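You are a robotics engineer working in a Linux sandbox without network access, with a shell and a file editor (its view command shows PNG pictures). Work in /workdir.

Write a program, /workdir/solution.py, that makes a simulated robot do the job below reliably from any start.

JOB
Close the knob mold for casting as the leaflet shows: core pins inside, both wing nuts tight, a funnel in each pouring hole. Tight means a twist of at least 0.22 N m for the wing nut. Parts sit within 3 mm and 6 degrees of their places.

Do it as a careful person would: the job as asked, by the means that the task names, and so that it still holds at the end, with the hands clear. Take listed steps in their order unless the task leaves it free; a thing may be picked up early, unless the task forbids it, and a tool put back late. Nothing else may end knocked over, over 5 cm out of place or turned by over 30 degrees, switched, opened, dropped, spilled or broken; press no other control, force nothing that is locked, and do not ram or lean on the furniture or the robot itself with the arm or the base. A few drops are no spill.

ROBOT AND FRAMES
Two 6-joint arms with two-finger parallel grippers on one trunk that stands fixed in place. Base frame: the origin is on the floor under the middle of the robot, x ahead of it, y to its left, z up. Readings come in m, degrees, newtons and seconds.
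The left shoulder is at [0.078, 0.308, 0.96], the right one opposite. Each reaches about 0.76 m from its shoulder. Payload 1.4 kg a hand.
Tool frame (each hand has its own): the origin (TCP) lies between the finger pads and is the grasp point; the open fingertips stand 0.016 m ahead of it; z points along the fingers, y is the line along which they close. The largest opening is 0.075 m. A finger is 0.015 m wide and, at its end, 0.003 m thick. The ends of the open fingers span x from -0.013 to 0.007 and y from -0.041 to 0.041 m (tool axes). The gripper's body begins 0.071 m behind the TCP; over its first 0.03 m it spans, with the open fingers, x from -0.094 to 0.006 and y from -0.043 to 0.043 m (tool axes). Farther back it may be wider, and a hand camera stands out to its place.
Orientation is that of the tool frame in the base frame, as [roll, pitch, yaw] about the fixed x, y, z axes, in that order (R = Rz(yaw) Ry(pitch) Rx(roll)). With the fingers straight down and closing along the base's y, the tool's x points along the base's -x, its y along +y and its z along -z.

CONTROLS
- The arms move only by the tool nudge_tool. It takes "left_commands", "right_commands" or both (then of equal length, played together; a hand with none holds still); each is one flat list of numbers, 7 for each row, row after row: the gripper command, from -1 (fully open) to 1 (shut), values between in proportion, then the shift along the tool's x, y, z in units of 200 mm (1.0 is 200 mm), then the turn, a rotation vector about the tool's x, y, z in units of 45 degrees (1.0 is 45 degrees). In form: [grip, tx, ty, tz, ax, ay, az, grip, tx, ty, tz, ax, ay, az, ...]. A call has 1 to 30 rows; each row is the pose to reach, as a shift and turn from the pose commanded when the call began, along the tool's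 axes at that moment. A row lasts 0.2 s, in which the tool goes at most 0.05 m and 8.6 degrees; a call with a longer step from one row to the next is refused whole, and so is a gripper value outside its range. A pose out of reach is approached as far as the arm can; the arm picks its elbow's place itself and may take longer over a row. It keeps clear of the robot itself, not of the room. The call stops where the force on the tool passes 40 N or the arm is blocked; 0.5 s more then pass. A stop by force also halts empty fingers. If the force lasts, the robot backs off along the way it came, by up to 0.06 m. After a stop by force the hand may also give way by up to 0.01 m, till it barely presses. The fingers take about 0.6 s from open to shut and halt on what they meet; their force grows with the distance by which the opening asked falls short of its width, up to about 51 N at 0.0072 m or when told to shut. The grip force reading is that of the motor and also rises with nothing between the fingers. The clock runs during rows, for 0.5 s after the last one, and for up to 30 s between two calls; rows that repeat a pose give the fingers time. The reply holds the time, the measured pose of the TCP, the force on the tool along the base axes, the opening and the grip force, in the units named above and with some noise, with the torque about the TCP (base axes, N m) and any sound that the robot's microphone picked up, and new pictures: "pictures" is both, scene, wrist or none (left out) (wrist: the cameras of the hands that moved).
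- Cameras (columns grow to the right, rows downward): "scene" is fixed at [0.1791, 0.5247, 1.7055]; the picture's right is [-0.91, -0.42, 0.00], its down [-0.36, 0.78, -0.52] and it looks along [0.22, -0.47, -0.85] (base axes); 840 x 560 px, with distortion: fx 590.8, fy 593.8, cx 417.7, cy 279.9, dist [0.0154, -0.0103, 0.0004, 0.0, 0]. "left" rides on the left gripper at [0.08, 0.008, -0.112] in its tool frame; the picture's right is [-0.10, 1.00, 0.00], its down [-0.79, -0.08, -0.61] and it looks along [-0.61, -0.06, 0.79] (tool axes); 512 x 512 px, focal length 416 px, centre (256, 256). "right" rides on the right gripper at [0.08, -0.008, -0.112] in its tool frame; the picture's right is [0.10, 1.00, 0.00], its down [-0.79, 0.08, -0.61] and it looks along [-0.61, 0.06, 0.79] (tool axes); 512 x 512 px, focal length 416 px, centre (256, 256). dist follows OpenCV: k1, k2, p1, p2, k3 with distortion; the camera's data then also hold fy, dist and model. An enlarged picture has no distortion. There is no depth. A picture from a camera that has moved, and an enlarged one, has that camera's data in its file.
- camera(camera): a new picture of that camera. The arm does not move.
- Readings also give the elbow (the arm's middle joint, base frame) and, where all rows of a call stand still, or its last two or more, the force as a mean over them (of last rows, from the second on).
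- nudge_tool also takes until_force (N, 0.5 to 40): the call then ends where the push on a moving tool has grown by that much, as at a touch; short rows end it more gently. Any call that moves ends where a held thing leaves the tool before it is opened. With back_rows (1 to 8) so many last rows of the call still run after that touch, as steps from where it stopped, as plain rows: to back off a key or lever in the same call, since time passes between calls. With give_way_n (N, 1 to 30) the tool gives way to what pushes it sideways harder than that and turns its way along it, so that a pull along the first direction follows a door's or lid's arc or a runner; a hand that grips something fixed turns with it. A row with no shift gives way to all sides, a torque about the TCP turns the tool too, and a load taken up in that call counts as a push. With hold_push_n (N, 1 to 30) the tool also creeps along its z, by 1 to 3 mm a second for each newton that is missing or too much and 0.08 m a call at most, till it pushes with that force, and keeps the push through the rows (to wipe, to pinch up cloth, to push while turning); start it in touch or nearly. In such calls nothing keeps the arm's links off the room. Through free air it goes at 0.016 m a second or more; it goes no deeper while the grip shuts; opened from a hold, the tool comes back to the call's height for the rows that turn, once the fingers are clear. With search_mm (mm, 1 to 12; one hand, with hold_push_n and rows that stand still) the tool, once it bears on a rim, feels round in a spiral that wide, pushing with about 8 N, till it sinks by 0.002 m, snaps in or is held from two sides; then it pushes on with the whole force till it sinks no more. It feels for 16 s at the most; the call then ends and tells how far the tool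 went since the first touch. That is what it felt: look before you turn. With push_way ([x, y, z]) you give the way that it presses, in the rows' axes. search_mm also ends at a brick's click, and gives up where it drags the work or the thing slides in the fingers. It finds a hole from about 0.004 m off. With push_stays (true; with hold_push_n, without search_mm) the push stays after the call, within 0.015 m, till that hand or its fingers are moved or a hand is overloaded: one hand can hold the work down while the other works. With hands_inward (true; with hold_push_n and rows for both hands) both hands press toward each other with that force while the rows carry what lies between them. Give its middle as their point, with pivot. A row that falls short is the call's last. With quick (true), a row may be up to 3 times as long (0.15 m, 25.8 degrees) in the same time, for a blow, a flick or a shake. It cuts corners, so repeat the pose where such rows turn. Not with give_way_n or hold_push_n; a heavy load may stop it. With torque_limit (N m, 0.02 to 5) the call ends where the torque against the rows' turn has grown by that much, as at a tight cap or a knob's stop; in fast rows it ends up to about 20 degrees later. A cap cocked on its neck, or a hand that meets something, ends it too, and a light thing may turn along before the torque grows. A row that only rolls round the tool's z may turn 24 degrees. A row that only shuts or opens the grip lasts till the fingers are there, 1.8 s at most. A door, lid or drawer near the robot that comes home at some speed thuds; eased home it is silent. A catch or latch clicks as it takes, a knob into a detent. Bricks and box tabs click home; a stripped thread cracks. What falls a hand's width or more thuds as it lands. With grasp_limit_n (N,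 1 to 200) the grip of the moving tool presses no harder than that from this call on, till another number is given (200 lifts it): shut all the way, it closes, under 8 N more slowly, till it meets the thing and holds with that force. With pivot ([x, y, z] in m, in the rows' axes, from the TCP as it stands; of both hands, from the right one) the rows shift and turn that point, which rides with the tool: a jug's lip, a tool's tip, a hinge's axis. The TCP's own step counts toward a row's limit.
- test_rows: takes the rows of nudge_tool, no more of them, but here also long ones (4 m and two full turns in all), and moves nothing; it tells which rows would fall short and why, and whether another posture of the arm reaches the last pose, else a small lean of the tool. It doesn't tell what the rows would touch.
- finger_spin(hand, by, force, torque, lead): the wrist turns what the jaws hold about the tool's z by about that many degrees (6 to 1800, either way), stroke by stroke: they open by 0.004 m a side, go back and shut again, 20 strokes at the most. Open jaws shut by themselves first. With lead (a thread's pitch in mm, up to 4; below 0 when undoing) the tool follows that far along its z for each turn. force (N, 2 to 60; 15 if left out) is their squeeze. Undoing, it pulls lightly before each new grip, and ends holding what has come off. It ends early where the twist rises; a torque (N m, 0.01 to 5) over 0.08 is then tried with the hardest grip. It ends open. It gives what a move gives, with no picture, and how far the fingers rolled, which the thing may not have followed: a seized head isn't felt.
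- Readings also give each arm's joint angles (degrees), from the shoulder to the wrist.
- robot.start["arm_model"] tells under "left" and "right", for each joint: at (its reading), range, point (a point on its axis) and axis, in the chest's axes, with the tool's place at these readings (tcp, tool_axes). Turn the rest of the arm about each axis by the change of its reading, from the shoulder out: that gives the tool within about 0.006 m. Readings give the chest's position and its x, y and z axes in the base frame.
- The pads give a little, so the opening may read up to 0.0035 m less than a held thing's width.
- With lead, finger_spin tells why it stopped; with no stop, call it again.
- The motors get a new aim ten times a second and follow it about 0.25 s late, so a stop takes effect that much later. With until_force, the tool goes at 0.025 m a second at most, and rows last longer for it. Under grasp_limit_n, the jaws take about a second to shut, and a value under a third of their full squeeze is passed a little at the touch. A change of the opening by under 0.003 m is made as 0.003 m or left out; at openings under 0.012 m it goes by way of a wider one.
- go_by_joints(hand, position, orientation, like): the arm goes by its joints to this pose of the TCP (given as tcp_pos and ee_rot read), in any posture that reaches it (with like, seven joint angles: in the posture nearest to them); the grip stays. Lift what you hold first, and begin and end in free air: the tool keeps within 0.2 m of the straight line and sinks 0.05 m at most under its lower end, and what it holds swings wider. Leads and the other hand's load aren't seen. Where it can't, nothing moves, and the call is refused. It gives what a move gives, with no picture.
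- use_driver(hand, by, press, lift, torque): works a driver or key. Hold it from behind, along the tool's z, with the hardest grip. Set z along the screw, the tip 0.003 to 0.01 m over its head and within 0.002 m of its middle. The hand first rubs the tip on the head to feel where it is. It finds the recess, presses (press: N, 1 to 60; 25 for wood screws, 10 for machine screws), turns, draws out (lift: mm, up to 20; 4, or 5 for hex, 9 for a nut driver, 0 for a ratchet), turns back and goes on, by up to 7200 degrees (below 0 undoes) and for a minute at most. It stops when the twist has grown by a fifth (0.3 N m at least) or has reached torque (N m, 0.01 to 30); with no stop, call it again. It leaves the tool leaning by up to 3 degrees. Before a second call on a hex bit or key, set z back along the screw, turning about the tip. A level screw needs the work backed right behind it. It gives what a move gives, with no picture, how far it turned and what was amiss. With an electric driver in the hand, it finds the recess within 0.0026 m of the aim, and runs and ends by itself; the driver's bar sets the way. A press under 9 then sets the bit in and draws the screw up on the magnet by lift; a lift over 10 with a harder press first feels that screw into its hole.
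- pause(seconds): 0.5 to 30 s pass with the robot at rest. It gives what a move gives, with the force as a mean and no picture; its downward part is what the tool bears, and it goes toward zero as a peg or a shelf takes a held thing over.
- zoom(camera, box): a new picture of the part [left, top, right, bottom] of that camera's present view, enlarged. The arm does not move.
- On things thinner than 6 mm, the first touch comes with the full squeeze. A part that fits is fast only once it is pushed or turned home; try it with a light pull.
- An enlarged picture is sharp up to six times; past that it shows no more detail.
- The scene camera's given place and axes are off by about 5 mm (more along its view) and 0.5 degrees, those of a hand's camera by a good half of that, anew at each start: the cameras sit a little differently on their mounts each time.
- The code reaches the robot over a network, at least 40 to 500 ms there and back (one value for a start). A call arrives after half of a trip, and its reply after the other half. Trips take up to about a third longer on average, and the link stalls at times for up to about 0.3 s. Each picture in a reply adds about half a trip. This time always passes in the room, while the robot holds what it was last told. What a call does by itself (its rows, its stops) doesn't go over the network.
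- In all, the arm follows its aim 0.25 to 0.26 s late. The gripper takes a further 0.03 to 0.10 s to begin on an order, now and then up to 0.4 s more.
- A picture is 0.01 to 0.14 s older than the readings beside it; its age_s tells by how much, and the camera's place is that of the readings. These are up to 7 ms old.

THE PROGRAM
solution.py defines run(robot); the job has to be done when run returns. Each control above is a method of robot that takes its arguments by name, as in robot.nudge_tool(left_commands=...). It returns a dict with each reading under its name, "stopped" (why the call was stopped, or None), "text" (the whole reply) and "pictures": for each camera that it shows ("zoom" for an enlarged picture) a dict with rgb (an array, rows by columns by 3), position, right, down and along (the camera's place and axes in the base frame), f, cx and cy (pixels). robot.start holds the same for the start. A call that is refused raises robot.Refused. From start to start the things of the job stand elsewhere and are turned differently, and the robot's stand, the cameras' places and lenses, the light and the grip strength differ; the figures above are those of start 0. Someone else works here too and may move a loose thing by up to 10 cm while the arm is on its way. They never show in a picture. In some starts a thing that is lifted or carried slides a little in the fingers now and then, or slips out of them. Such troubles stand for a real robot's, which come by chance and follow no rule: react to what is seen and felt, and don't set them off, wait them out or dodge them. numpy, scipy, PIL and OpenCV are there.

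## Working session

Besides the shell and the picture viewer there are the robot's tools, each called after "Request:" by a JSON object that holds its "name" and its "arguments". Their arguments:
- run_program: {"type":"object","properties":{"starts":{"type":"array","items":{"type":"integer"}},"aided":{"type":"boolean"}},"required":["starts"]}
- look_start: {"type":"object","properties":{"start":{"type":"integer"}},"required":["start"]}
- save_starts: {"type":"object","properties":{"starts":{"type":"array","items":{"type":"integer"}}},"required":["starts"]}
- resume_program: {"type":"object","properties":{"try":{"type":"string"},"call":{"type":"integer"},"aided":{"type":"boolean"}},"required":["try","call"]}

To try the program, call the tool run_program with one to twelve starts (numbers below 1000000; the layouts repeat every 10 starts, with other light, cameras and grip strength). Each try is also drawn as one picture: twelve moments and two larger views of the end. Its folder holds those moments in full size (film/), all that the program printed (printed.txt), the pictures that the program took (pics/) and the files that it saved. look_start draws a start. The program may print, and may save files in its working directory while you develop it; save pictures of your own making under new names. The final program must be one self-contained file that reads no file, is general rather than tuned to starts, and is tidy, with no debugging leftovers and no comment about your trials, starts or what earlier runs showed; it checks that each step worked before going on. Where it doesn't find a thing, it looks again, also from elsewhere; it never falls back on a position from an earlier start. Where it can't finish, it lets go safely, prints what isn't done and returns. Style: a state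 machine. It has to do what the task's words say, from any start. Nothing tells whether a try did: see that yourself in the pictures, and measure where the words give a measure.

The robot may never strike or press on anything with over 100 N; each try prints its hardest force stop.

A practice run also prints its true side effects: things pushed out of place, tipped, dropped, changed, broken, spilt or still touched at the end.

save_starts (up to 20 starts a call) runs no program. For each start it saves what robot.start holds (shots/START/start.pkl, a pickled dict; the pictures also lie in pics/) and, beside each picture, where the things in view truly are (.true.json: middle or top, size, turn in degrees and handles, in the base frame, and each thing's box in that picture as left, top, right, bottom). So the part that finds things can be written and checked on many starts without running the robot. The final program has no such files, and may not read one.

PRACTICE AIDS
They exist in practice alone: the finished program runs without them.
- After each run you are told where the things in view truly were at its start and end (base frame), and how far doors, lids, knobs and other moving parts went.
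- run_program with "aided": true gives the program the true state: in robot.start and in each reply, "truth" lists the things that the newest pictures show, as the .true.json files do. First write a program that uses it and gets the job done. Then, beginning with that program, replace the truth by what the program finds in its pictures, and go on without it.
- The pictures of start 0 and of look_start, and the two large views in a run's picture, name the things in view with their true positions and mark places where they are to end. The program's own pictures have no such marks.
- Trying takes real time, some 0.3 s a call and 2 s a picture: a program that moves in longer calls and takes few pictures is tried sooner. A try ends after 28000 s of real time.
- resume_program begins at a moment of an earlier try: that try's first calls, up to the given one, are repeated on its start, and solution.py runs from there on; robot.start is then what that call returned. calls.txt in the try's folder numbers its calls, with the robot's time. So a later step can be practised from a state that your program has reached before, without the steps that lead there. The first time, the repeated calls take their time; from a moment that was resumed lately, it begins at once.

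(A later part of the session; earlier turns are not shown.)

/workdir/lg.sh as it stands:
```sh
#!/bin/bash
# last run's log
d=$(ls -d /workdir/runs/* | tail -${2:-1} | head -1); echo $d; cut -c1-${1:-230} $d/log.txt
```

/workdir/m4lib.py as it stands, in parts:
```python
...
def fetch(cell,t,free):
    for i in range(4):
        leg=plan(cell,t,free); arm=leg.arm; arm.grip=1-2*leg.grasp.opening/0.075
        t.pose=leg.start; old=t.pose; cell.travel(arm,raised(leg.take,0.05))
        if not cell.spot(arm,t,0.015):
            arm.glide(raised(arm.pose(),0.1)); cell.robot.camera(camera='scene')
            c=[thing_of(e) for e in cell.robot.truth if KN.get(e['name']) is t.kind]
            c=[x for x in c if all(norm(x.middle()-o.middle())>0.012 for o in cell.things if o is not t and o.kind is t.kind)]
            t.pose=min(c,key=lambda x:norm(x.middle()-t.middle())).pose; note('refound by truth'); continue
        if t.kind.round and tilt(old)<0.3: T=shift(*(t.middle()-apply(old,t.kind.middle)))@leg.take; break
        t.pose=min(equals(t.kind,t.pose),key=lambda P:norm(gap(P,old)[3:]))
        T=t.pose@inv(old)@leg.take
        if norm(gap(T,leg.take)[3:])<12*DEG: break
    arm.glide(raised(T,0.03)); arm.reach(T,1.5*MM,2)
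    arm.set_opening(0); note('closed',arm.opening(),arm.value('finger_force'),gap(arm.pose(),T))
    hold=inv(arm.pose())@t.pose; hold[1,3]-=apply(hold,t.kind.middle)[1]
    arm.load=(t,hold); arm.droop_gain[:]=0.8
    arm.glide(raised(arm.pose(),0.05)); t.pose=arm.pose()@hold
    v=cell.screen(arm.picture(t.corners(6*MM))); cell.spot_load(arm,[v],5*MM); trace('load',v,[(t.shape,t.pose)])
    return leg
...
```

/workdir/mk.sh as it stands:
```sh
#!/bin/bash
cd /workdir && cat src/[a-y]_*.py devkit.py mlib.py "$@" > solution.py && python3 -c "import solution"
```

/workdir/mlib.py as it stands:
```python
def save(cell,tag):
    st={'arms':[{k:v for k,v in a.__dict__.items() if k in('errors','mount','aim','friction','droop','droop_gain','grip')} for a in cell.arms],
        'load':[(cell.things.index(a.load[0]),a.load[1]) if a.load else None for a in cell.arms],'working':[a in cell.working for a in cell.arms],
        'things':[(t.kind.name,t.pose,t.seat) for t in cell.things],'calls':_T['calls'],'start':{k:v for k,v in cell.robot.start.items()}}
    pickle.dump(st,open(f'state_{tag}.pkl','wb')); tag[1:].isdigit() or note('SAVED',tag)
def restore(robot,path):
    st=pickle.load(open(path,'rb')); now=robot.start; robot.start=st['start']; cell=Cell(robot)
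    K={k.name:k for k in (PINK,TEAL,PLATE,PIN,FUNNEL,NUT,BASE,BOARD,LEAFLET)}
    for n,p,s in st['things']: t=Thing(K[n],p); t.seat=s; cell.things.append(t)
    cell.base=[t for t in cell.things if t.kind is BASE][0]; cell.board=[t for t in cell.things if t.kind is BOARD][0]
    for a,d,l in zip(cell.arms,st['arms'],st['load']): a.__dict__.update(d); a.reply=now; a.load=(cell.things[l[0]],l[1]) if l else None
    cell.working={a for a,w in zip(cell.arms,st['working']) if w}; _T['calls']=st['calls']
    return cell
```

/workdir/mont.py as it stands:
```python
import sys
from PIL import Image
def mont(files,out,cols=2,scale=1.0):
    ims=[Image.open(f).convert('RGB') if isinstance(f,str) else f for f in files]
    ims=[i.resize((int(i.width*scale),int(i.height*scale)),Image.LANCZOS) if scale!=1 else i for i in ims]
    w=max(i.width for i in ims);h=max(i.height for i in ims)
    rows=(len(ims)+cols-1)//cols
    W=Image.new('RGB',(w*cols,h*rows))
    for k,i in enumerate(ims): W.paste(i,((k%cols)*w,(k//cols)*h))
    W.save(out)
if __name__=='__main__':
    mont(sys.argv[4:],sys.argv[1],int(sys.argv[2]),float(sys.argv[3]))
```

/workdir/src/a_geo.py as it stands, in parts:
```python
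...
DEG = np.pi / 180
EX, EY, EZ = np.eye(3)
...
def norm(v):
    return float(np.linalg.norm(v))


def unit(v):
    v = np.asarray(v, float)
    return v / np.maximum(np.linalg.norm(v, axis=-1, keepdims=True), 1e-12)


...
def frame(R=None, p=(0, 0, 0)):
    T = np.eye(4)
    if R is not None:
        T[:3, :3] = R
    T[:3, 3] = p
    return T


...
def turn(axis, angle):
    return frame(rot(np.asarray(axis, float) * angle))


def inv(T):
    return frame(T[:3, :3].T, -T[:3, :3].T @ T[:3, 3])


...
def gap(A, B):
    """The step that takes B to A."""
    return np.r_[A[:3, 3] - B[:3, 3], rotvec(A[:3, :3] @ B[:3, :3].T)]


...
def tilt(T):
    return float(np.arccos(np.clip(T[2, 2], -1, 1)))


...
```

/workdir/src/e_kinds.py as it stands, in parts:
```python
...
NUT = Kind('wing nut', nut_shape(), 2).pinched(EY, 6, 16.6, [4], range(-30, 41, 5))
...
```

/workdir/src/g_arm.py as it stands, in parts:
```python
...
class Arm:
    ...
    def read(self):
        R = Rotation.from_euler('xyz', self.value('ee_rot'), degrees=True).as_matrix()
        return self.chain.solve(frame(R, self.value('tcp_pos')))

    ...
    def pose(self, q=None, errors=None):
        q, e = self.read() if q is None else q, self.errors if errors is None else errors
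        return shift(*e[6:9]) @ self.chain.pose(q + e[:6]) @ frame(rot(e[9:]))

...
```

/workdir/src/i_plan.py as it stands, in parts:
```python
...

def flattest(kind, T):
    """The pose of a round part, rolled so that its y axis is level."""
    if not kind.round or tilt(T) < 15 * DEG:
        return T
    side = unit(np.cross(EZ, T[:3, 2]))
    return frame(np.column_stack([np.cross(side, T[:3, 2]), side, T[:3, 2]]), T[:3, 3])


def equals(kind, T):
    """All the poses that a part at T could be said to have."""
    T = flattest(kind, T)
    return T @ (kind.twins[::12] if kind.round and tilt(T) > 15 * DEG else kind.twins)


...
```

View /workdir/v/a.png

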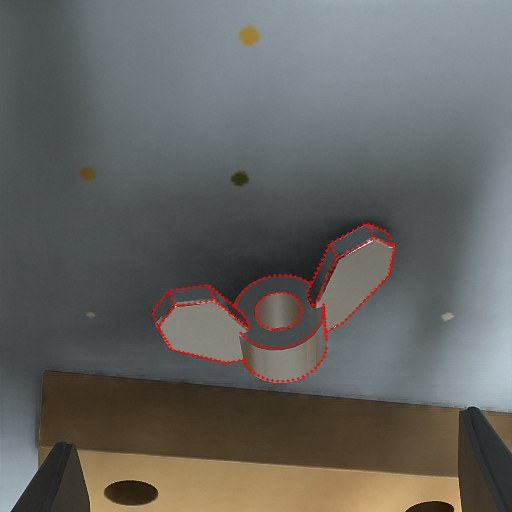

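```bash
cd /workdir && python3 - <<'E'
s=open('src/i_plan.py').read()
a=s.index("def flattest"); b=s.index("def equals")
s=s[:a]+'''def flattest(kind, T):
    """The pose of a lying part that is free to roll, rolled so that the axis it is pinched along is level."""
    if not (kind.round or kind is NUT) or not 25 * DEG < tilt(T) < 155 * DEG:
        return T
    side, axis = unit(np.cross(EZ, T[:3, 2])), T[:3, 2]
    pinched = frame(np.column_stack([np.cross(side, axis), side, axis]), T[:3, 3])
    return pinched @ turn(EZ, np.pi / 2) if kind is NUT else pinched


'''+s[b:]
s=s.replace("if kind.round and tilt(T) > 15 * DEG else","if kind.round and 25 * DEG < tilt(T) < 155 * DEG else")
open('src/i_plan.py','w').write(s)
s=open('m4lib.py').read()
s=s.replace("        t.pose=min(equals(t.kind,t.pose),key=lambda P:norm(gap(P,old)[3:]))\n        T=t.pose@inv(old)@leg.take","        P=min(equals(t.kind,t.pose),key=lambda P:norm(gap(P,old)[3:])); t.pose=min(t.pose@t.kind.twins,key=lambda Q:norm(gap(Q,P)[3:]))\n        T=P@inv(old)@leg.take")
open('m4lib.py','w').write(s)
E
./mk.sh m4lib.py m6lib.py m7.py
```

```text
(no output)
```

Request:
{"name": "resume_program", "arguments": {"try": "022_start27", "call": 164, "aided": true}}

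```text
start 27: the program ran to its end; ended at 593 s after 146 calls; force stops 0; side effects: km nut0 is still touched; picture: runs/025_start27/film.png
truly, at the start (base frame, m): pink mold half middle [0.245, 0.315, 0.765], turned 51.0 degrees; teal mold half middle [0.507, 0.372, 0.765], turned -13.0 degrees; clamp plate middle [0.485, -0.105, 0.766], turned -90.0 degrees; core pin middle [0.417, 0.311, 0.766], turned -25.0 degrees; small funnel middle [0.387, -0.221, 0.773], turned -106.0 degrees; core pin middle [0.242, 0.13, 0.766], turned -57.0 degrees; small funnel middle [0.216, 0.028, 0.762], turned 160.0 degrees; wing nut middle [0.304, -0.131, 0.759], turned -162.0 degrees; wing nut middle [0.271, 0.084, 0.759], turned -11.0 degrees; clamp base middle [0.375, 0.085, 0.795], turned -90.0 degrees; mold project board middle [0.385, 0.085, 0.755], turned -90.0 degrees; mold leaflet middle [0.691, -0.016, 0.873], turned -82.0 degrees; green t-shirt middle [0.565, -0.424, 0.775], its own corners (two of the hem, then the upper outer ends) [[0.522, -0.424, 0.745], [0.565, -0.44, 0.745], [0.614, -0.504, 0.745], [0.554, -0.318, 0.747]], the middle of its top edge [0.616, -0.399, 0.745], 20% lying open
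truly, at the end (base frame, m): pink mold half middle [0.376, 0.086, 0.78], turned -91.0 degrees; teal mold half middle [0.376, 0.086, 0.804], turned -90.0 degrees; clamp plate middle [0.374, 0.086, 0.827], turned -91.0 degrees; small funnel middle [0.387, -0.221, 0.773], turned -106.0 degrees; small funnel middle [0.216, 0.028, 0.762], turned 160.0 degrees; wing nut middle [0.376, 0.167, 0.838], turned -85.0 degrees; wing nut middle [0.274, 0.084, 0.759], turned -11.0 degrees; clamp base middle [0.375, 0.085, 0.795], turned -91.0 degrees; mold project board middle [0.385, 0.085, 0.755], turned -90.0 degrees; mold leaflet middle [0.691, -0.016, 0.873], turned -82.0 degrees; green t-shirt middle [0.565, -0.424, 0.775], its own corners (two of the hem, then the upper outer ends) [[0.522, -0.424, 0.745], [0.565, -0.44, 0.745], [0.614, -0.504, 0.745], [0.554, -0.318, 0.747]], the middle of its top edge [0.616, -0.399, 0.745], 20% lying open; shirt basket middle [0.57, -0.42, 0.765], turned -90.0 degrees
```

```bash
cd /workdir && ./lg.sh 200
```

```text
/workdir/runs/025_start27
[164 0s] ===== wing nut left 8.85 False w 0.044 lean take 30 put 40 part tilt 20
[168 335s] spot wing nut 0.73 262 [2.6 -4.5 2.3 48.5 -155.1 0.6]
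[172 341s] closed 0.0411 54.1 [1. -0.7 1.7 -0.3 -0.3 -0.1]
[174 342s] load 0.781 239 [1.7 0.4 -2.8 -1.7 1. -0.4]
[178 354s] relay [0.6 -0.4 -0.9 -0.1 -0.2 0.2] [-4. -1. 2.8]
[181 357s] spot wing nut 0.868 198 [0.5 -0. 1.4 -0.4 0.5 -179.3]
[181 357s] truth [[473.0, 221.0, 762.0, 1.0, 0], [274.0, 84.0, 759.0, -11.0, 90]]
[181 357s] ===== wing nut left 0.000195 True w 0.0166 lean take 0.392 put 0.292 part tilt 0.292
[183 363s] spot wing nut 0.808 215 [0.1 -1.9 0. -1.2 0.3 0.2]
[186 368s] closed 0.0156 53.8 [-1.3 -0.5 -1.1 0.3 0.1 0.1]
[188 369s] load 0.842 156 [2. 0. 0.5 -0.4 0.6 0.8]
[192 377s] load 0.782 155 [-1.2 -0.1 1.4 -0.6 -1.2 0.7]
[192 377s] mold 0.866 566 [-1.4 0.2 -3.5 -0.2 -0.1 -0.2]
[195 381s] load 0.792 155 [1.1 0.3 -1.3 -0.6 1.2 -0.2]
[195 381s] hover [0.2 0.7 8. 0.4 1.4 -0.1]
[198 384s] load 0.804 156 [0.6 0.1 -0.9 0.1 0.5 0.1]
[198 384s] hover [-2. 0.5 7.9 -0.2 0.6 0. ]
[201 387s] hover [-0.3 -1.3 8.1 -0.1 0.4 0.1]
[204 391s] hover [0.1 -0.2 7.4 0. -0.7 0.2]
[205 394s] down [0.6 0.7 6.5 0.5 0.4 -0.1] [2.4, -2.9, 10.0]
[206 398s] wiggled [-0.3 1.5 7.4 1. -0.1 -0. ] [1.4, -1.6, 6.0]
[210 401s] load 0.862 155 [-1.4 -0.3 1.7 0.6 -0.6 0.3]
[213 405s] load 0.794 154 [-0. 0.1 0. -0.5 0. -0.4]
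[213 405s] hover [-1.2 -0.3 5.9 0.4 0.2 0.5]
[216 409s] hover [1.7 -0.2 7.5 -0.2 -0.6 -0.2]
[219 412s] load 0.869 155 [0.7 0.1 -1.1 -0.1 -0.6 0.3]
[219 412s] hover [-0.3 0.8 7.9 0.1 -0.4 -0.4]
[220 416s] down [0.4 0.8 5.4 0.1 0.2 -0.1] [-0.1, -0.5, 6.6]
[221 420s] wiggled [-0.4 1.3 6.1 1. -0.2 0.1] [2.0, -1.7, 4.2]
[228 427s] hover [-0.5 0.2 7.6 0.3 0. -0.2]
[231 431s] hover [-0.5 -1. 6.6 -0.3 0.1 0.1]
[234 434s] load 0.838 156 [1.3 0.1 -1.7 0. 0.6 0.2]
[234 434s] hover [-1.3 -0.3 9. -0. 0.5 -0.2]
[237 438s] load 0.817 155 [-1.5 -0.2 1.9 0.1 -0.7 -0.3]
[237 438s] hover [1.1 0.9 5.2 -0.1 -0.7 0.3]
[238 442s] down [-0.8 0.4 1. 0.4 0.5 0.1] [-0.7, 1.5, 4.4]
[239 443s] seat [-1.1 0.6 0.5 0.3 0.4 0.1] [0.4, 0.2, 7.3]
[241 443s] seen [-1. 0.9 1.6 0. -0.9 -0.2] [[376.0, 167.0, 847.0, -90.0, 0], [274.0, 84.0, 759.0, -11.0, 90]]
[245 447s] mold 0.939 343 [0.2 0.7 1.8 0.2 -0.1 -0. ]
[246 447s] PLACED wing nut 0.81 [-1.1 0.7 2.1 -1.4 0.3 0.7] [[376.0, 167.0, 847.0, -90.0, 0], [274.0, 84.0, 759.0, -11.0, 90]] [[375.0, 85.0, 795.0, -91.0, 0]]
[246 447s] SAVED nut
[246 447s] first 0
[250 461s] 0 tcp [378.5, 169.5, 858.9] F [2.9, -2.0, 0.1] M [-0.03, 0.07, 0.1] [([0.376, 0.167, 0.846], 95.0, 0), ([0.375, 0.085, 0.795], -91.0, 0)]
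[254 471s] 1 tcp [378.6, 169.6, 858.3] F [1.1, -0.1, 0.2] M [-0.1, 0.01, 0.09] [([0.376, 0.167, 0.846], -85.0, 0), ([0.375, 0.085, 0.795], -91.0, 0)]
[256 471s] nut 0.819 [-82.4, 0.3, 84.6] -85.9
[260 482s] 2 tcp [378.7, 169.6, 856.6] F [3.1, -1.0, 0.5] M [-0.06, 0.06, 0.08] [([0.376, 0.167, 0.845], 95.0, 0), ([0.375, 0.085, 0.795], -91.0, 0)]
[264 491s] 3 tcp [378.9, 169.7, 855.9] F [4.0, -3.0, 0.6] M [-0.06, 0.08, 0.04] [([0.376, 0.167, 0.844], -86.0, 0), ([0.375, 0.085, 0.795], -91.0, 0)]
[268 501s] 4 tcp [378.8, 169.4, 856.0] F [2.2, -1.7, 1.1] M [-0.03, 0.02, 0.08] [([0.376, 0.167, 0.844], 95.0, 0), ([0.375, 0.085, 0.795], -91.0, 0)]
[272 510s] 5 tcp [379.0, 169.7, 855.1] F [2.7, -1.8, -0.2] M [-0.11, 0.01, 0.06] [([0.376, 0.167, 0.843], -85.0, 0), ([0.375, 0.085, 0.795], -91.0, 0)]
[274 510s] nut 0.779 [-82.2, -0.2, 83.9] -85.3
[278 522s] 6 tcp [378.9, 169.0, 853.5] F [3.9, -1.8, 0.3] M [-0.01, 0.06, -0.02] [([0.376, 0.167, 0.843], 94.0, 0), ([0.375, 0.085, 0.795], -91.0, 0)]
[282 531s] 7 tcp [379.3, 169.6, 852.5] F [3.0, -2.4, -0.4] M [-0.02, 0.07, 0.07] [([0.376, 0.167, 0.842], -85.0, 0), ([0.375, 0.085, 0.795], -91.0, 0)]
[286 541s] 8 tcp [379.1, 168.8, 851.7] F [5.1, -2.3, -0.7] M [-0.03, 0.08, 0.1] [([0.376, 0.167, 0.841], 95.0, 0), ([0.375, 0.085, 0.795], -91.0, 0)]
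[290 550s] 9 tcp [379.1, 168.3, 850.8] F [3.0, -1.6, -0.5] M [-0.01, 0.07, 0.08] [([0.376, 0.167, 0.841], -85.0, 0), ([0.375, 0.085, 0.795], -91.0, 0)]
[291 550s] mold 0.792 846 [-0. -0.2 -2.1 -0.6 -0.2 -0. ]
[292 550s] nut 0.816 [-81.9, -0.3, 83.2] -85
[296 562s] 10 tcp [379.4, 168.7, 847.9] F [0.9, -0.1, 0.1] M [-0.01, -0.04, 0.07] [([0.376, 0.167, 0.84], 94.0, 0), ([0.375, 0.085, 0.795], -91.0, 0)]
[300 571s] 11 tcp [379.6, 168.9, 847.1] F [2.9, -1.8, 1.5] M [-0.03, 0.08, 0.07] [([0.376, 0.167, 0.839], -88.0, 0), ([0.375, 0.085, 0.795], -91.0, 0)]
[304 581s] 12 tcp [378.9, 167.9, 846.4] F [-0.9, -0.1, -0.4] M [-0.08, 0.01, 0.07] [([0.376, 0.167, 0.839], 94.0, 0), ([0.375, 0.085, 0.795], -91.0, 0)]
[308 591s] 13 tcp [379.2, 168.2, 847.1] F [2.4, -2.1, 1.1] M [-0.12, 0.07, 0.11] [([0.376, 0.167, 0.838], -85.0, 0), ([0.375, 0.085, 0.795], -91.0, 0)]
[309 591s] mold 0.743 832 [-0.1 -0.5 -1.6 -0.5 -0.3 -0. ]
[310 591s] nut 0.802 [-81.8, 0.1, 82.9] -85
```

```bash
cd /workdir && python3 mont.py v/a.png 3 1.0 runs/025_start27/t0256*nut.jpg runs/025_start27/t0310*nut.jpg runs/025_start27/t0237*look.jpg
```

```text
(no output)
```

View /workdir/v/a.png

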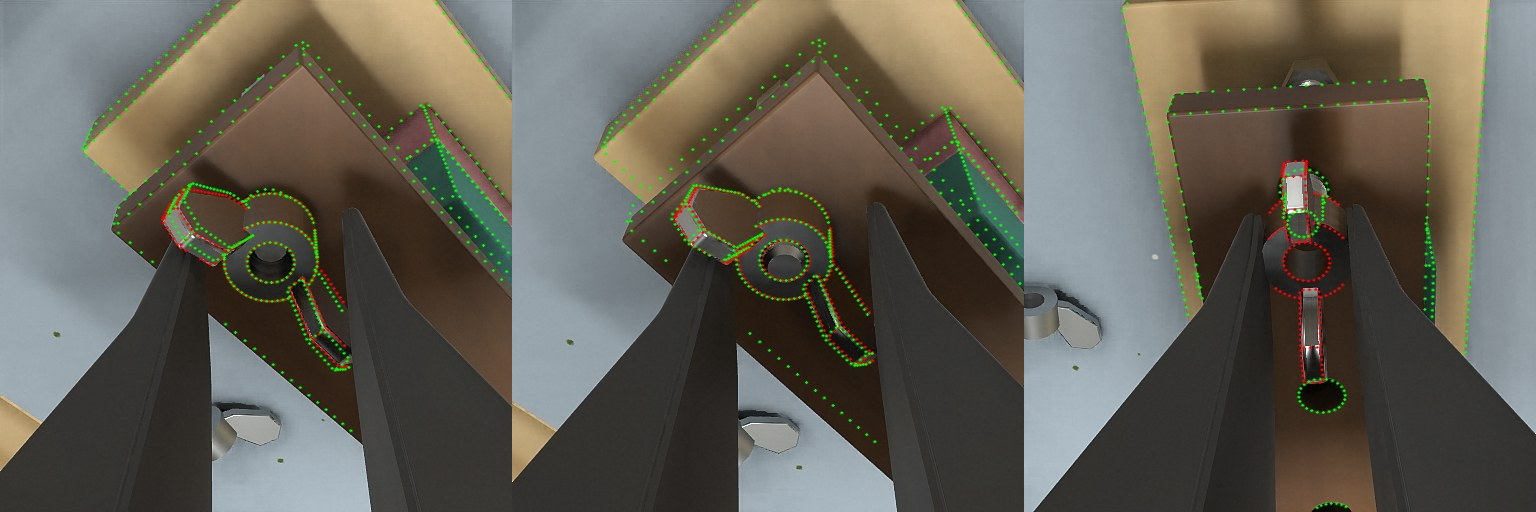

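```bash
cd /workdir && ls && wc -l src/* *.py && cat mk.sh lg.sh
```

```text
dbg.pkl
dev.py
devkit.py
dims.py
fitdims.py
lay.py
layouts.pkl
lg.sh
m1.py
m2.py
m3.py
m4.py
m4lib.py
m5.py
m6.py
m6lib.py
m7.py
main.py
mk.sh
mlib.py
mont.py
pics
plot.py
pnp.pkl
pnp.py
probe.py
replay.py
rp
runs
shots
solution.py
src
start0
t.py
tplan.py
v
    92 src/a_geo.py
   150 src/b_shape.py
   130 src/c_parts.py
   200 src/d_view.py
    70 src/e_kinds.py
    69 src/f_kin.py
   183 src/g_arm.py
    78 src/h_room.py
   105 src/i_plan.py
   196 src/k_cell.py
    21 dev.py
    49 devkit.py
    79 dims.py
    24 fitdims.py
    18 lay.py
    40 m1.py
    76 m2.py
    25 m3.py
    11 m4.py
    81 m4lib.py
    15 m5.py
     3 m6.py
    66 m6lib.py
    25 m7.py
    17 main.py
    13 mlib.py
    12 mont.py
    16 plot.py
    25 pnp.py
    21 probe.py
    28 replay.py
  1507 solution.py
    12 t.py
    38 tplan.py
  3495 total
#!/bin/bash
cd /workdir && cat src/[a-y]_*.py devkit.py mlib.py "$@" > solution.py && python3 -c "import solution"
#!/bin/bash
# last run's log
d=$(ls -d /workdir/runs/* | tail -${2:-1} | head -1); echo $d; cut -c1-${1:-230} $d/log.txt
```

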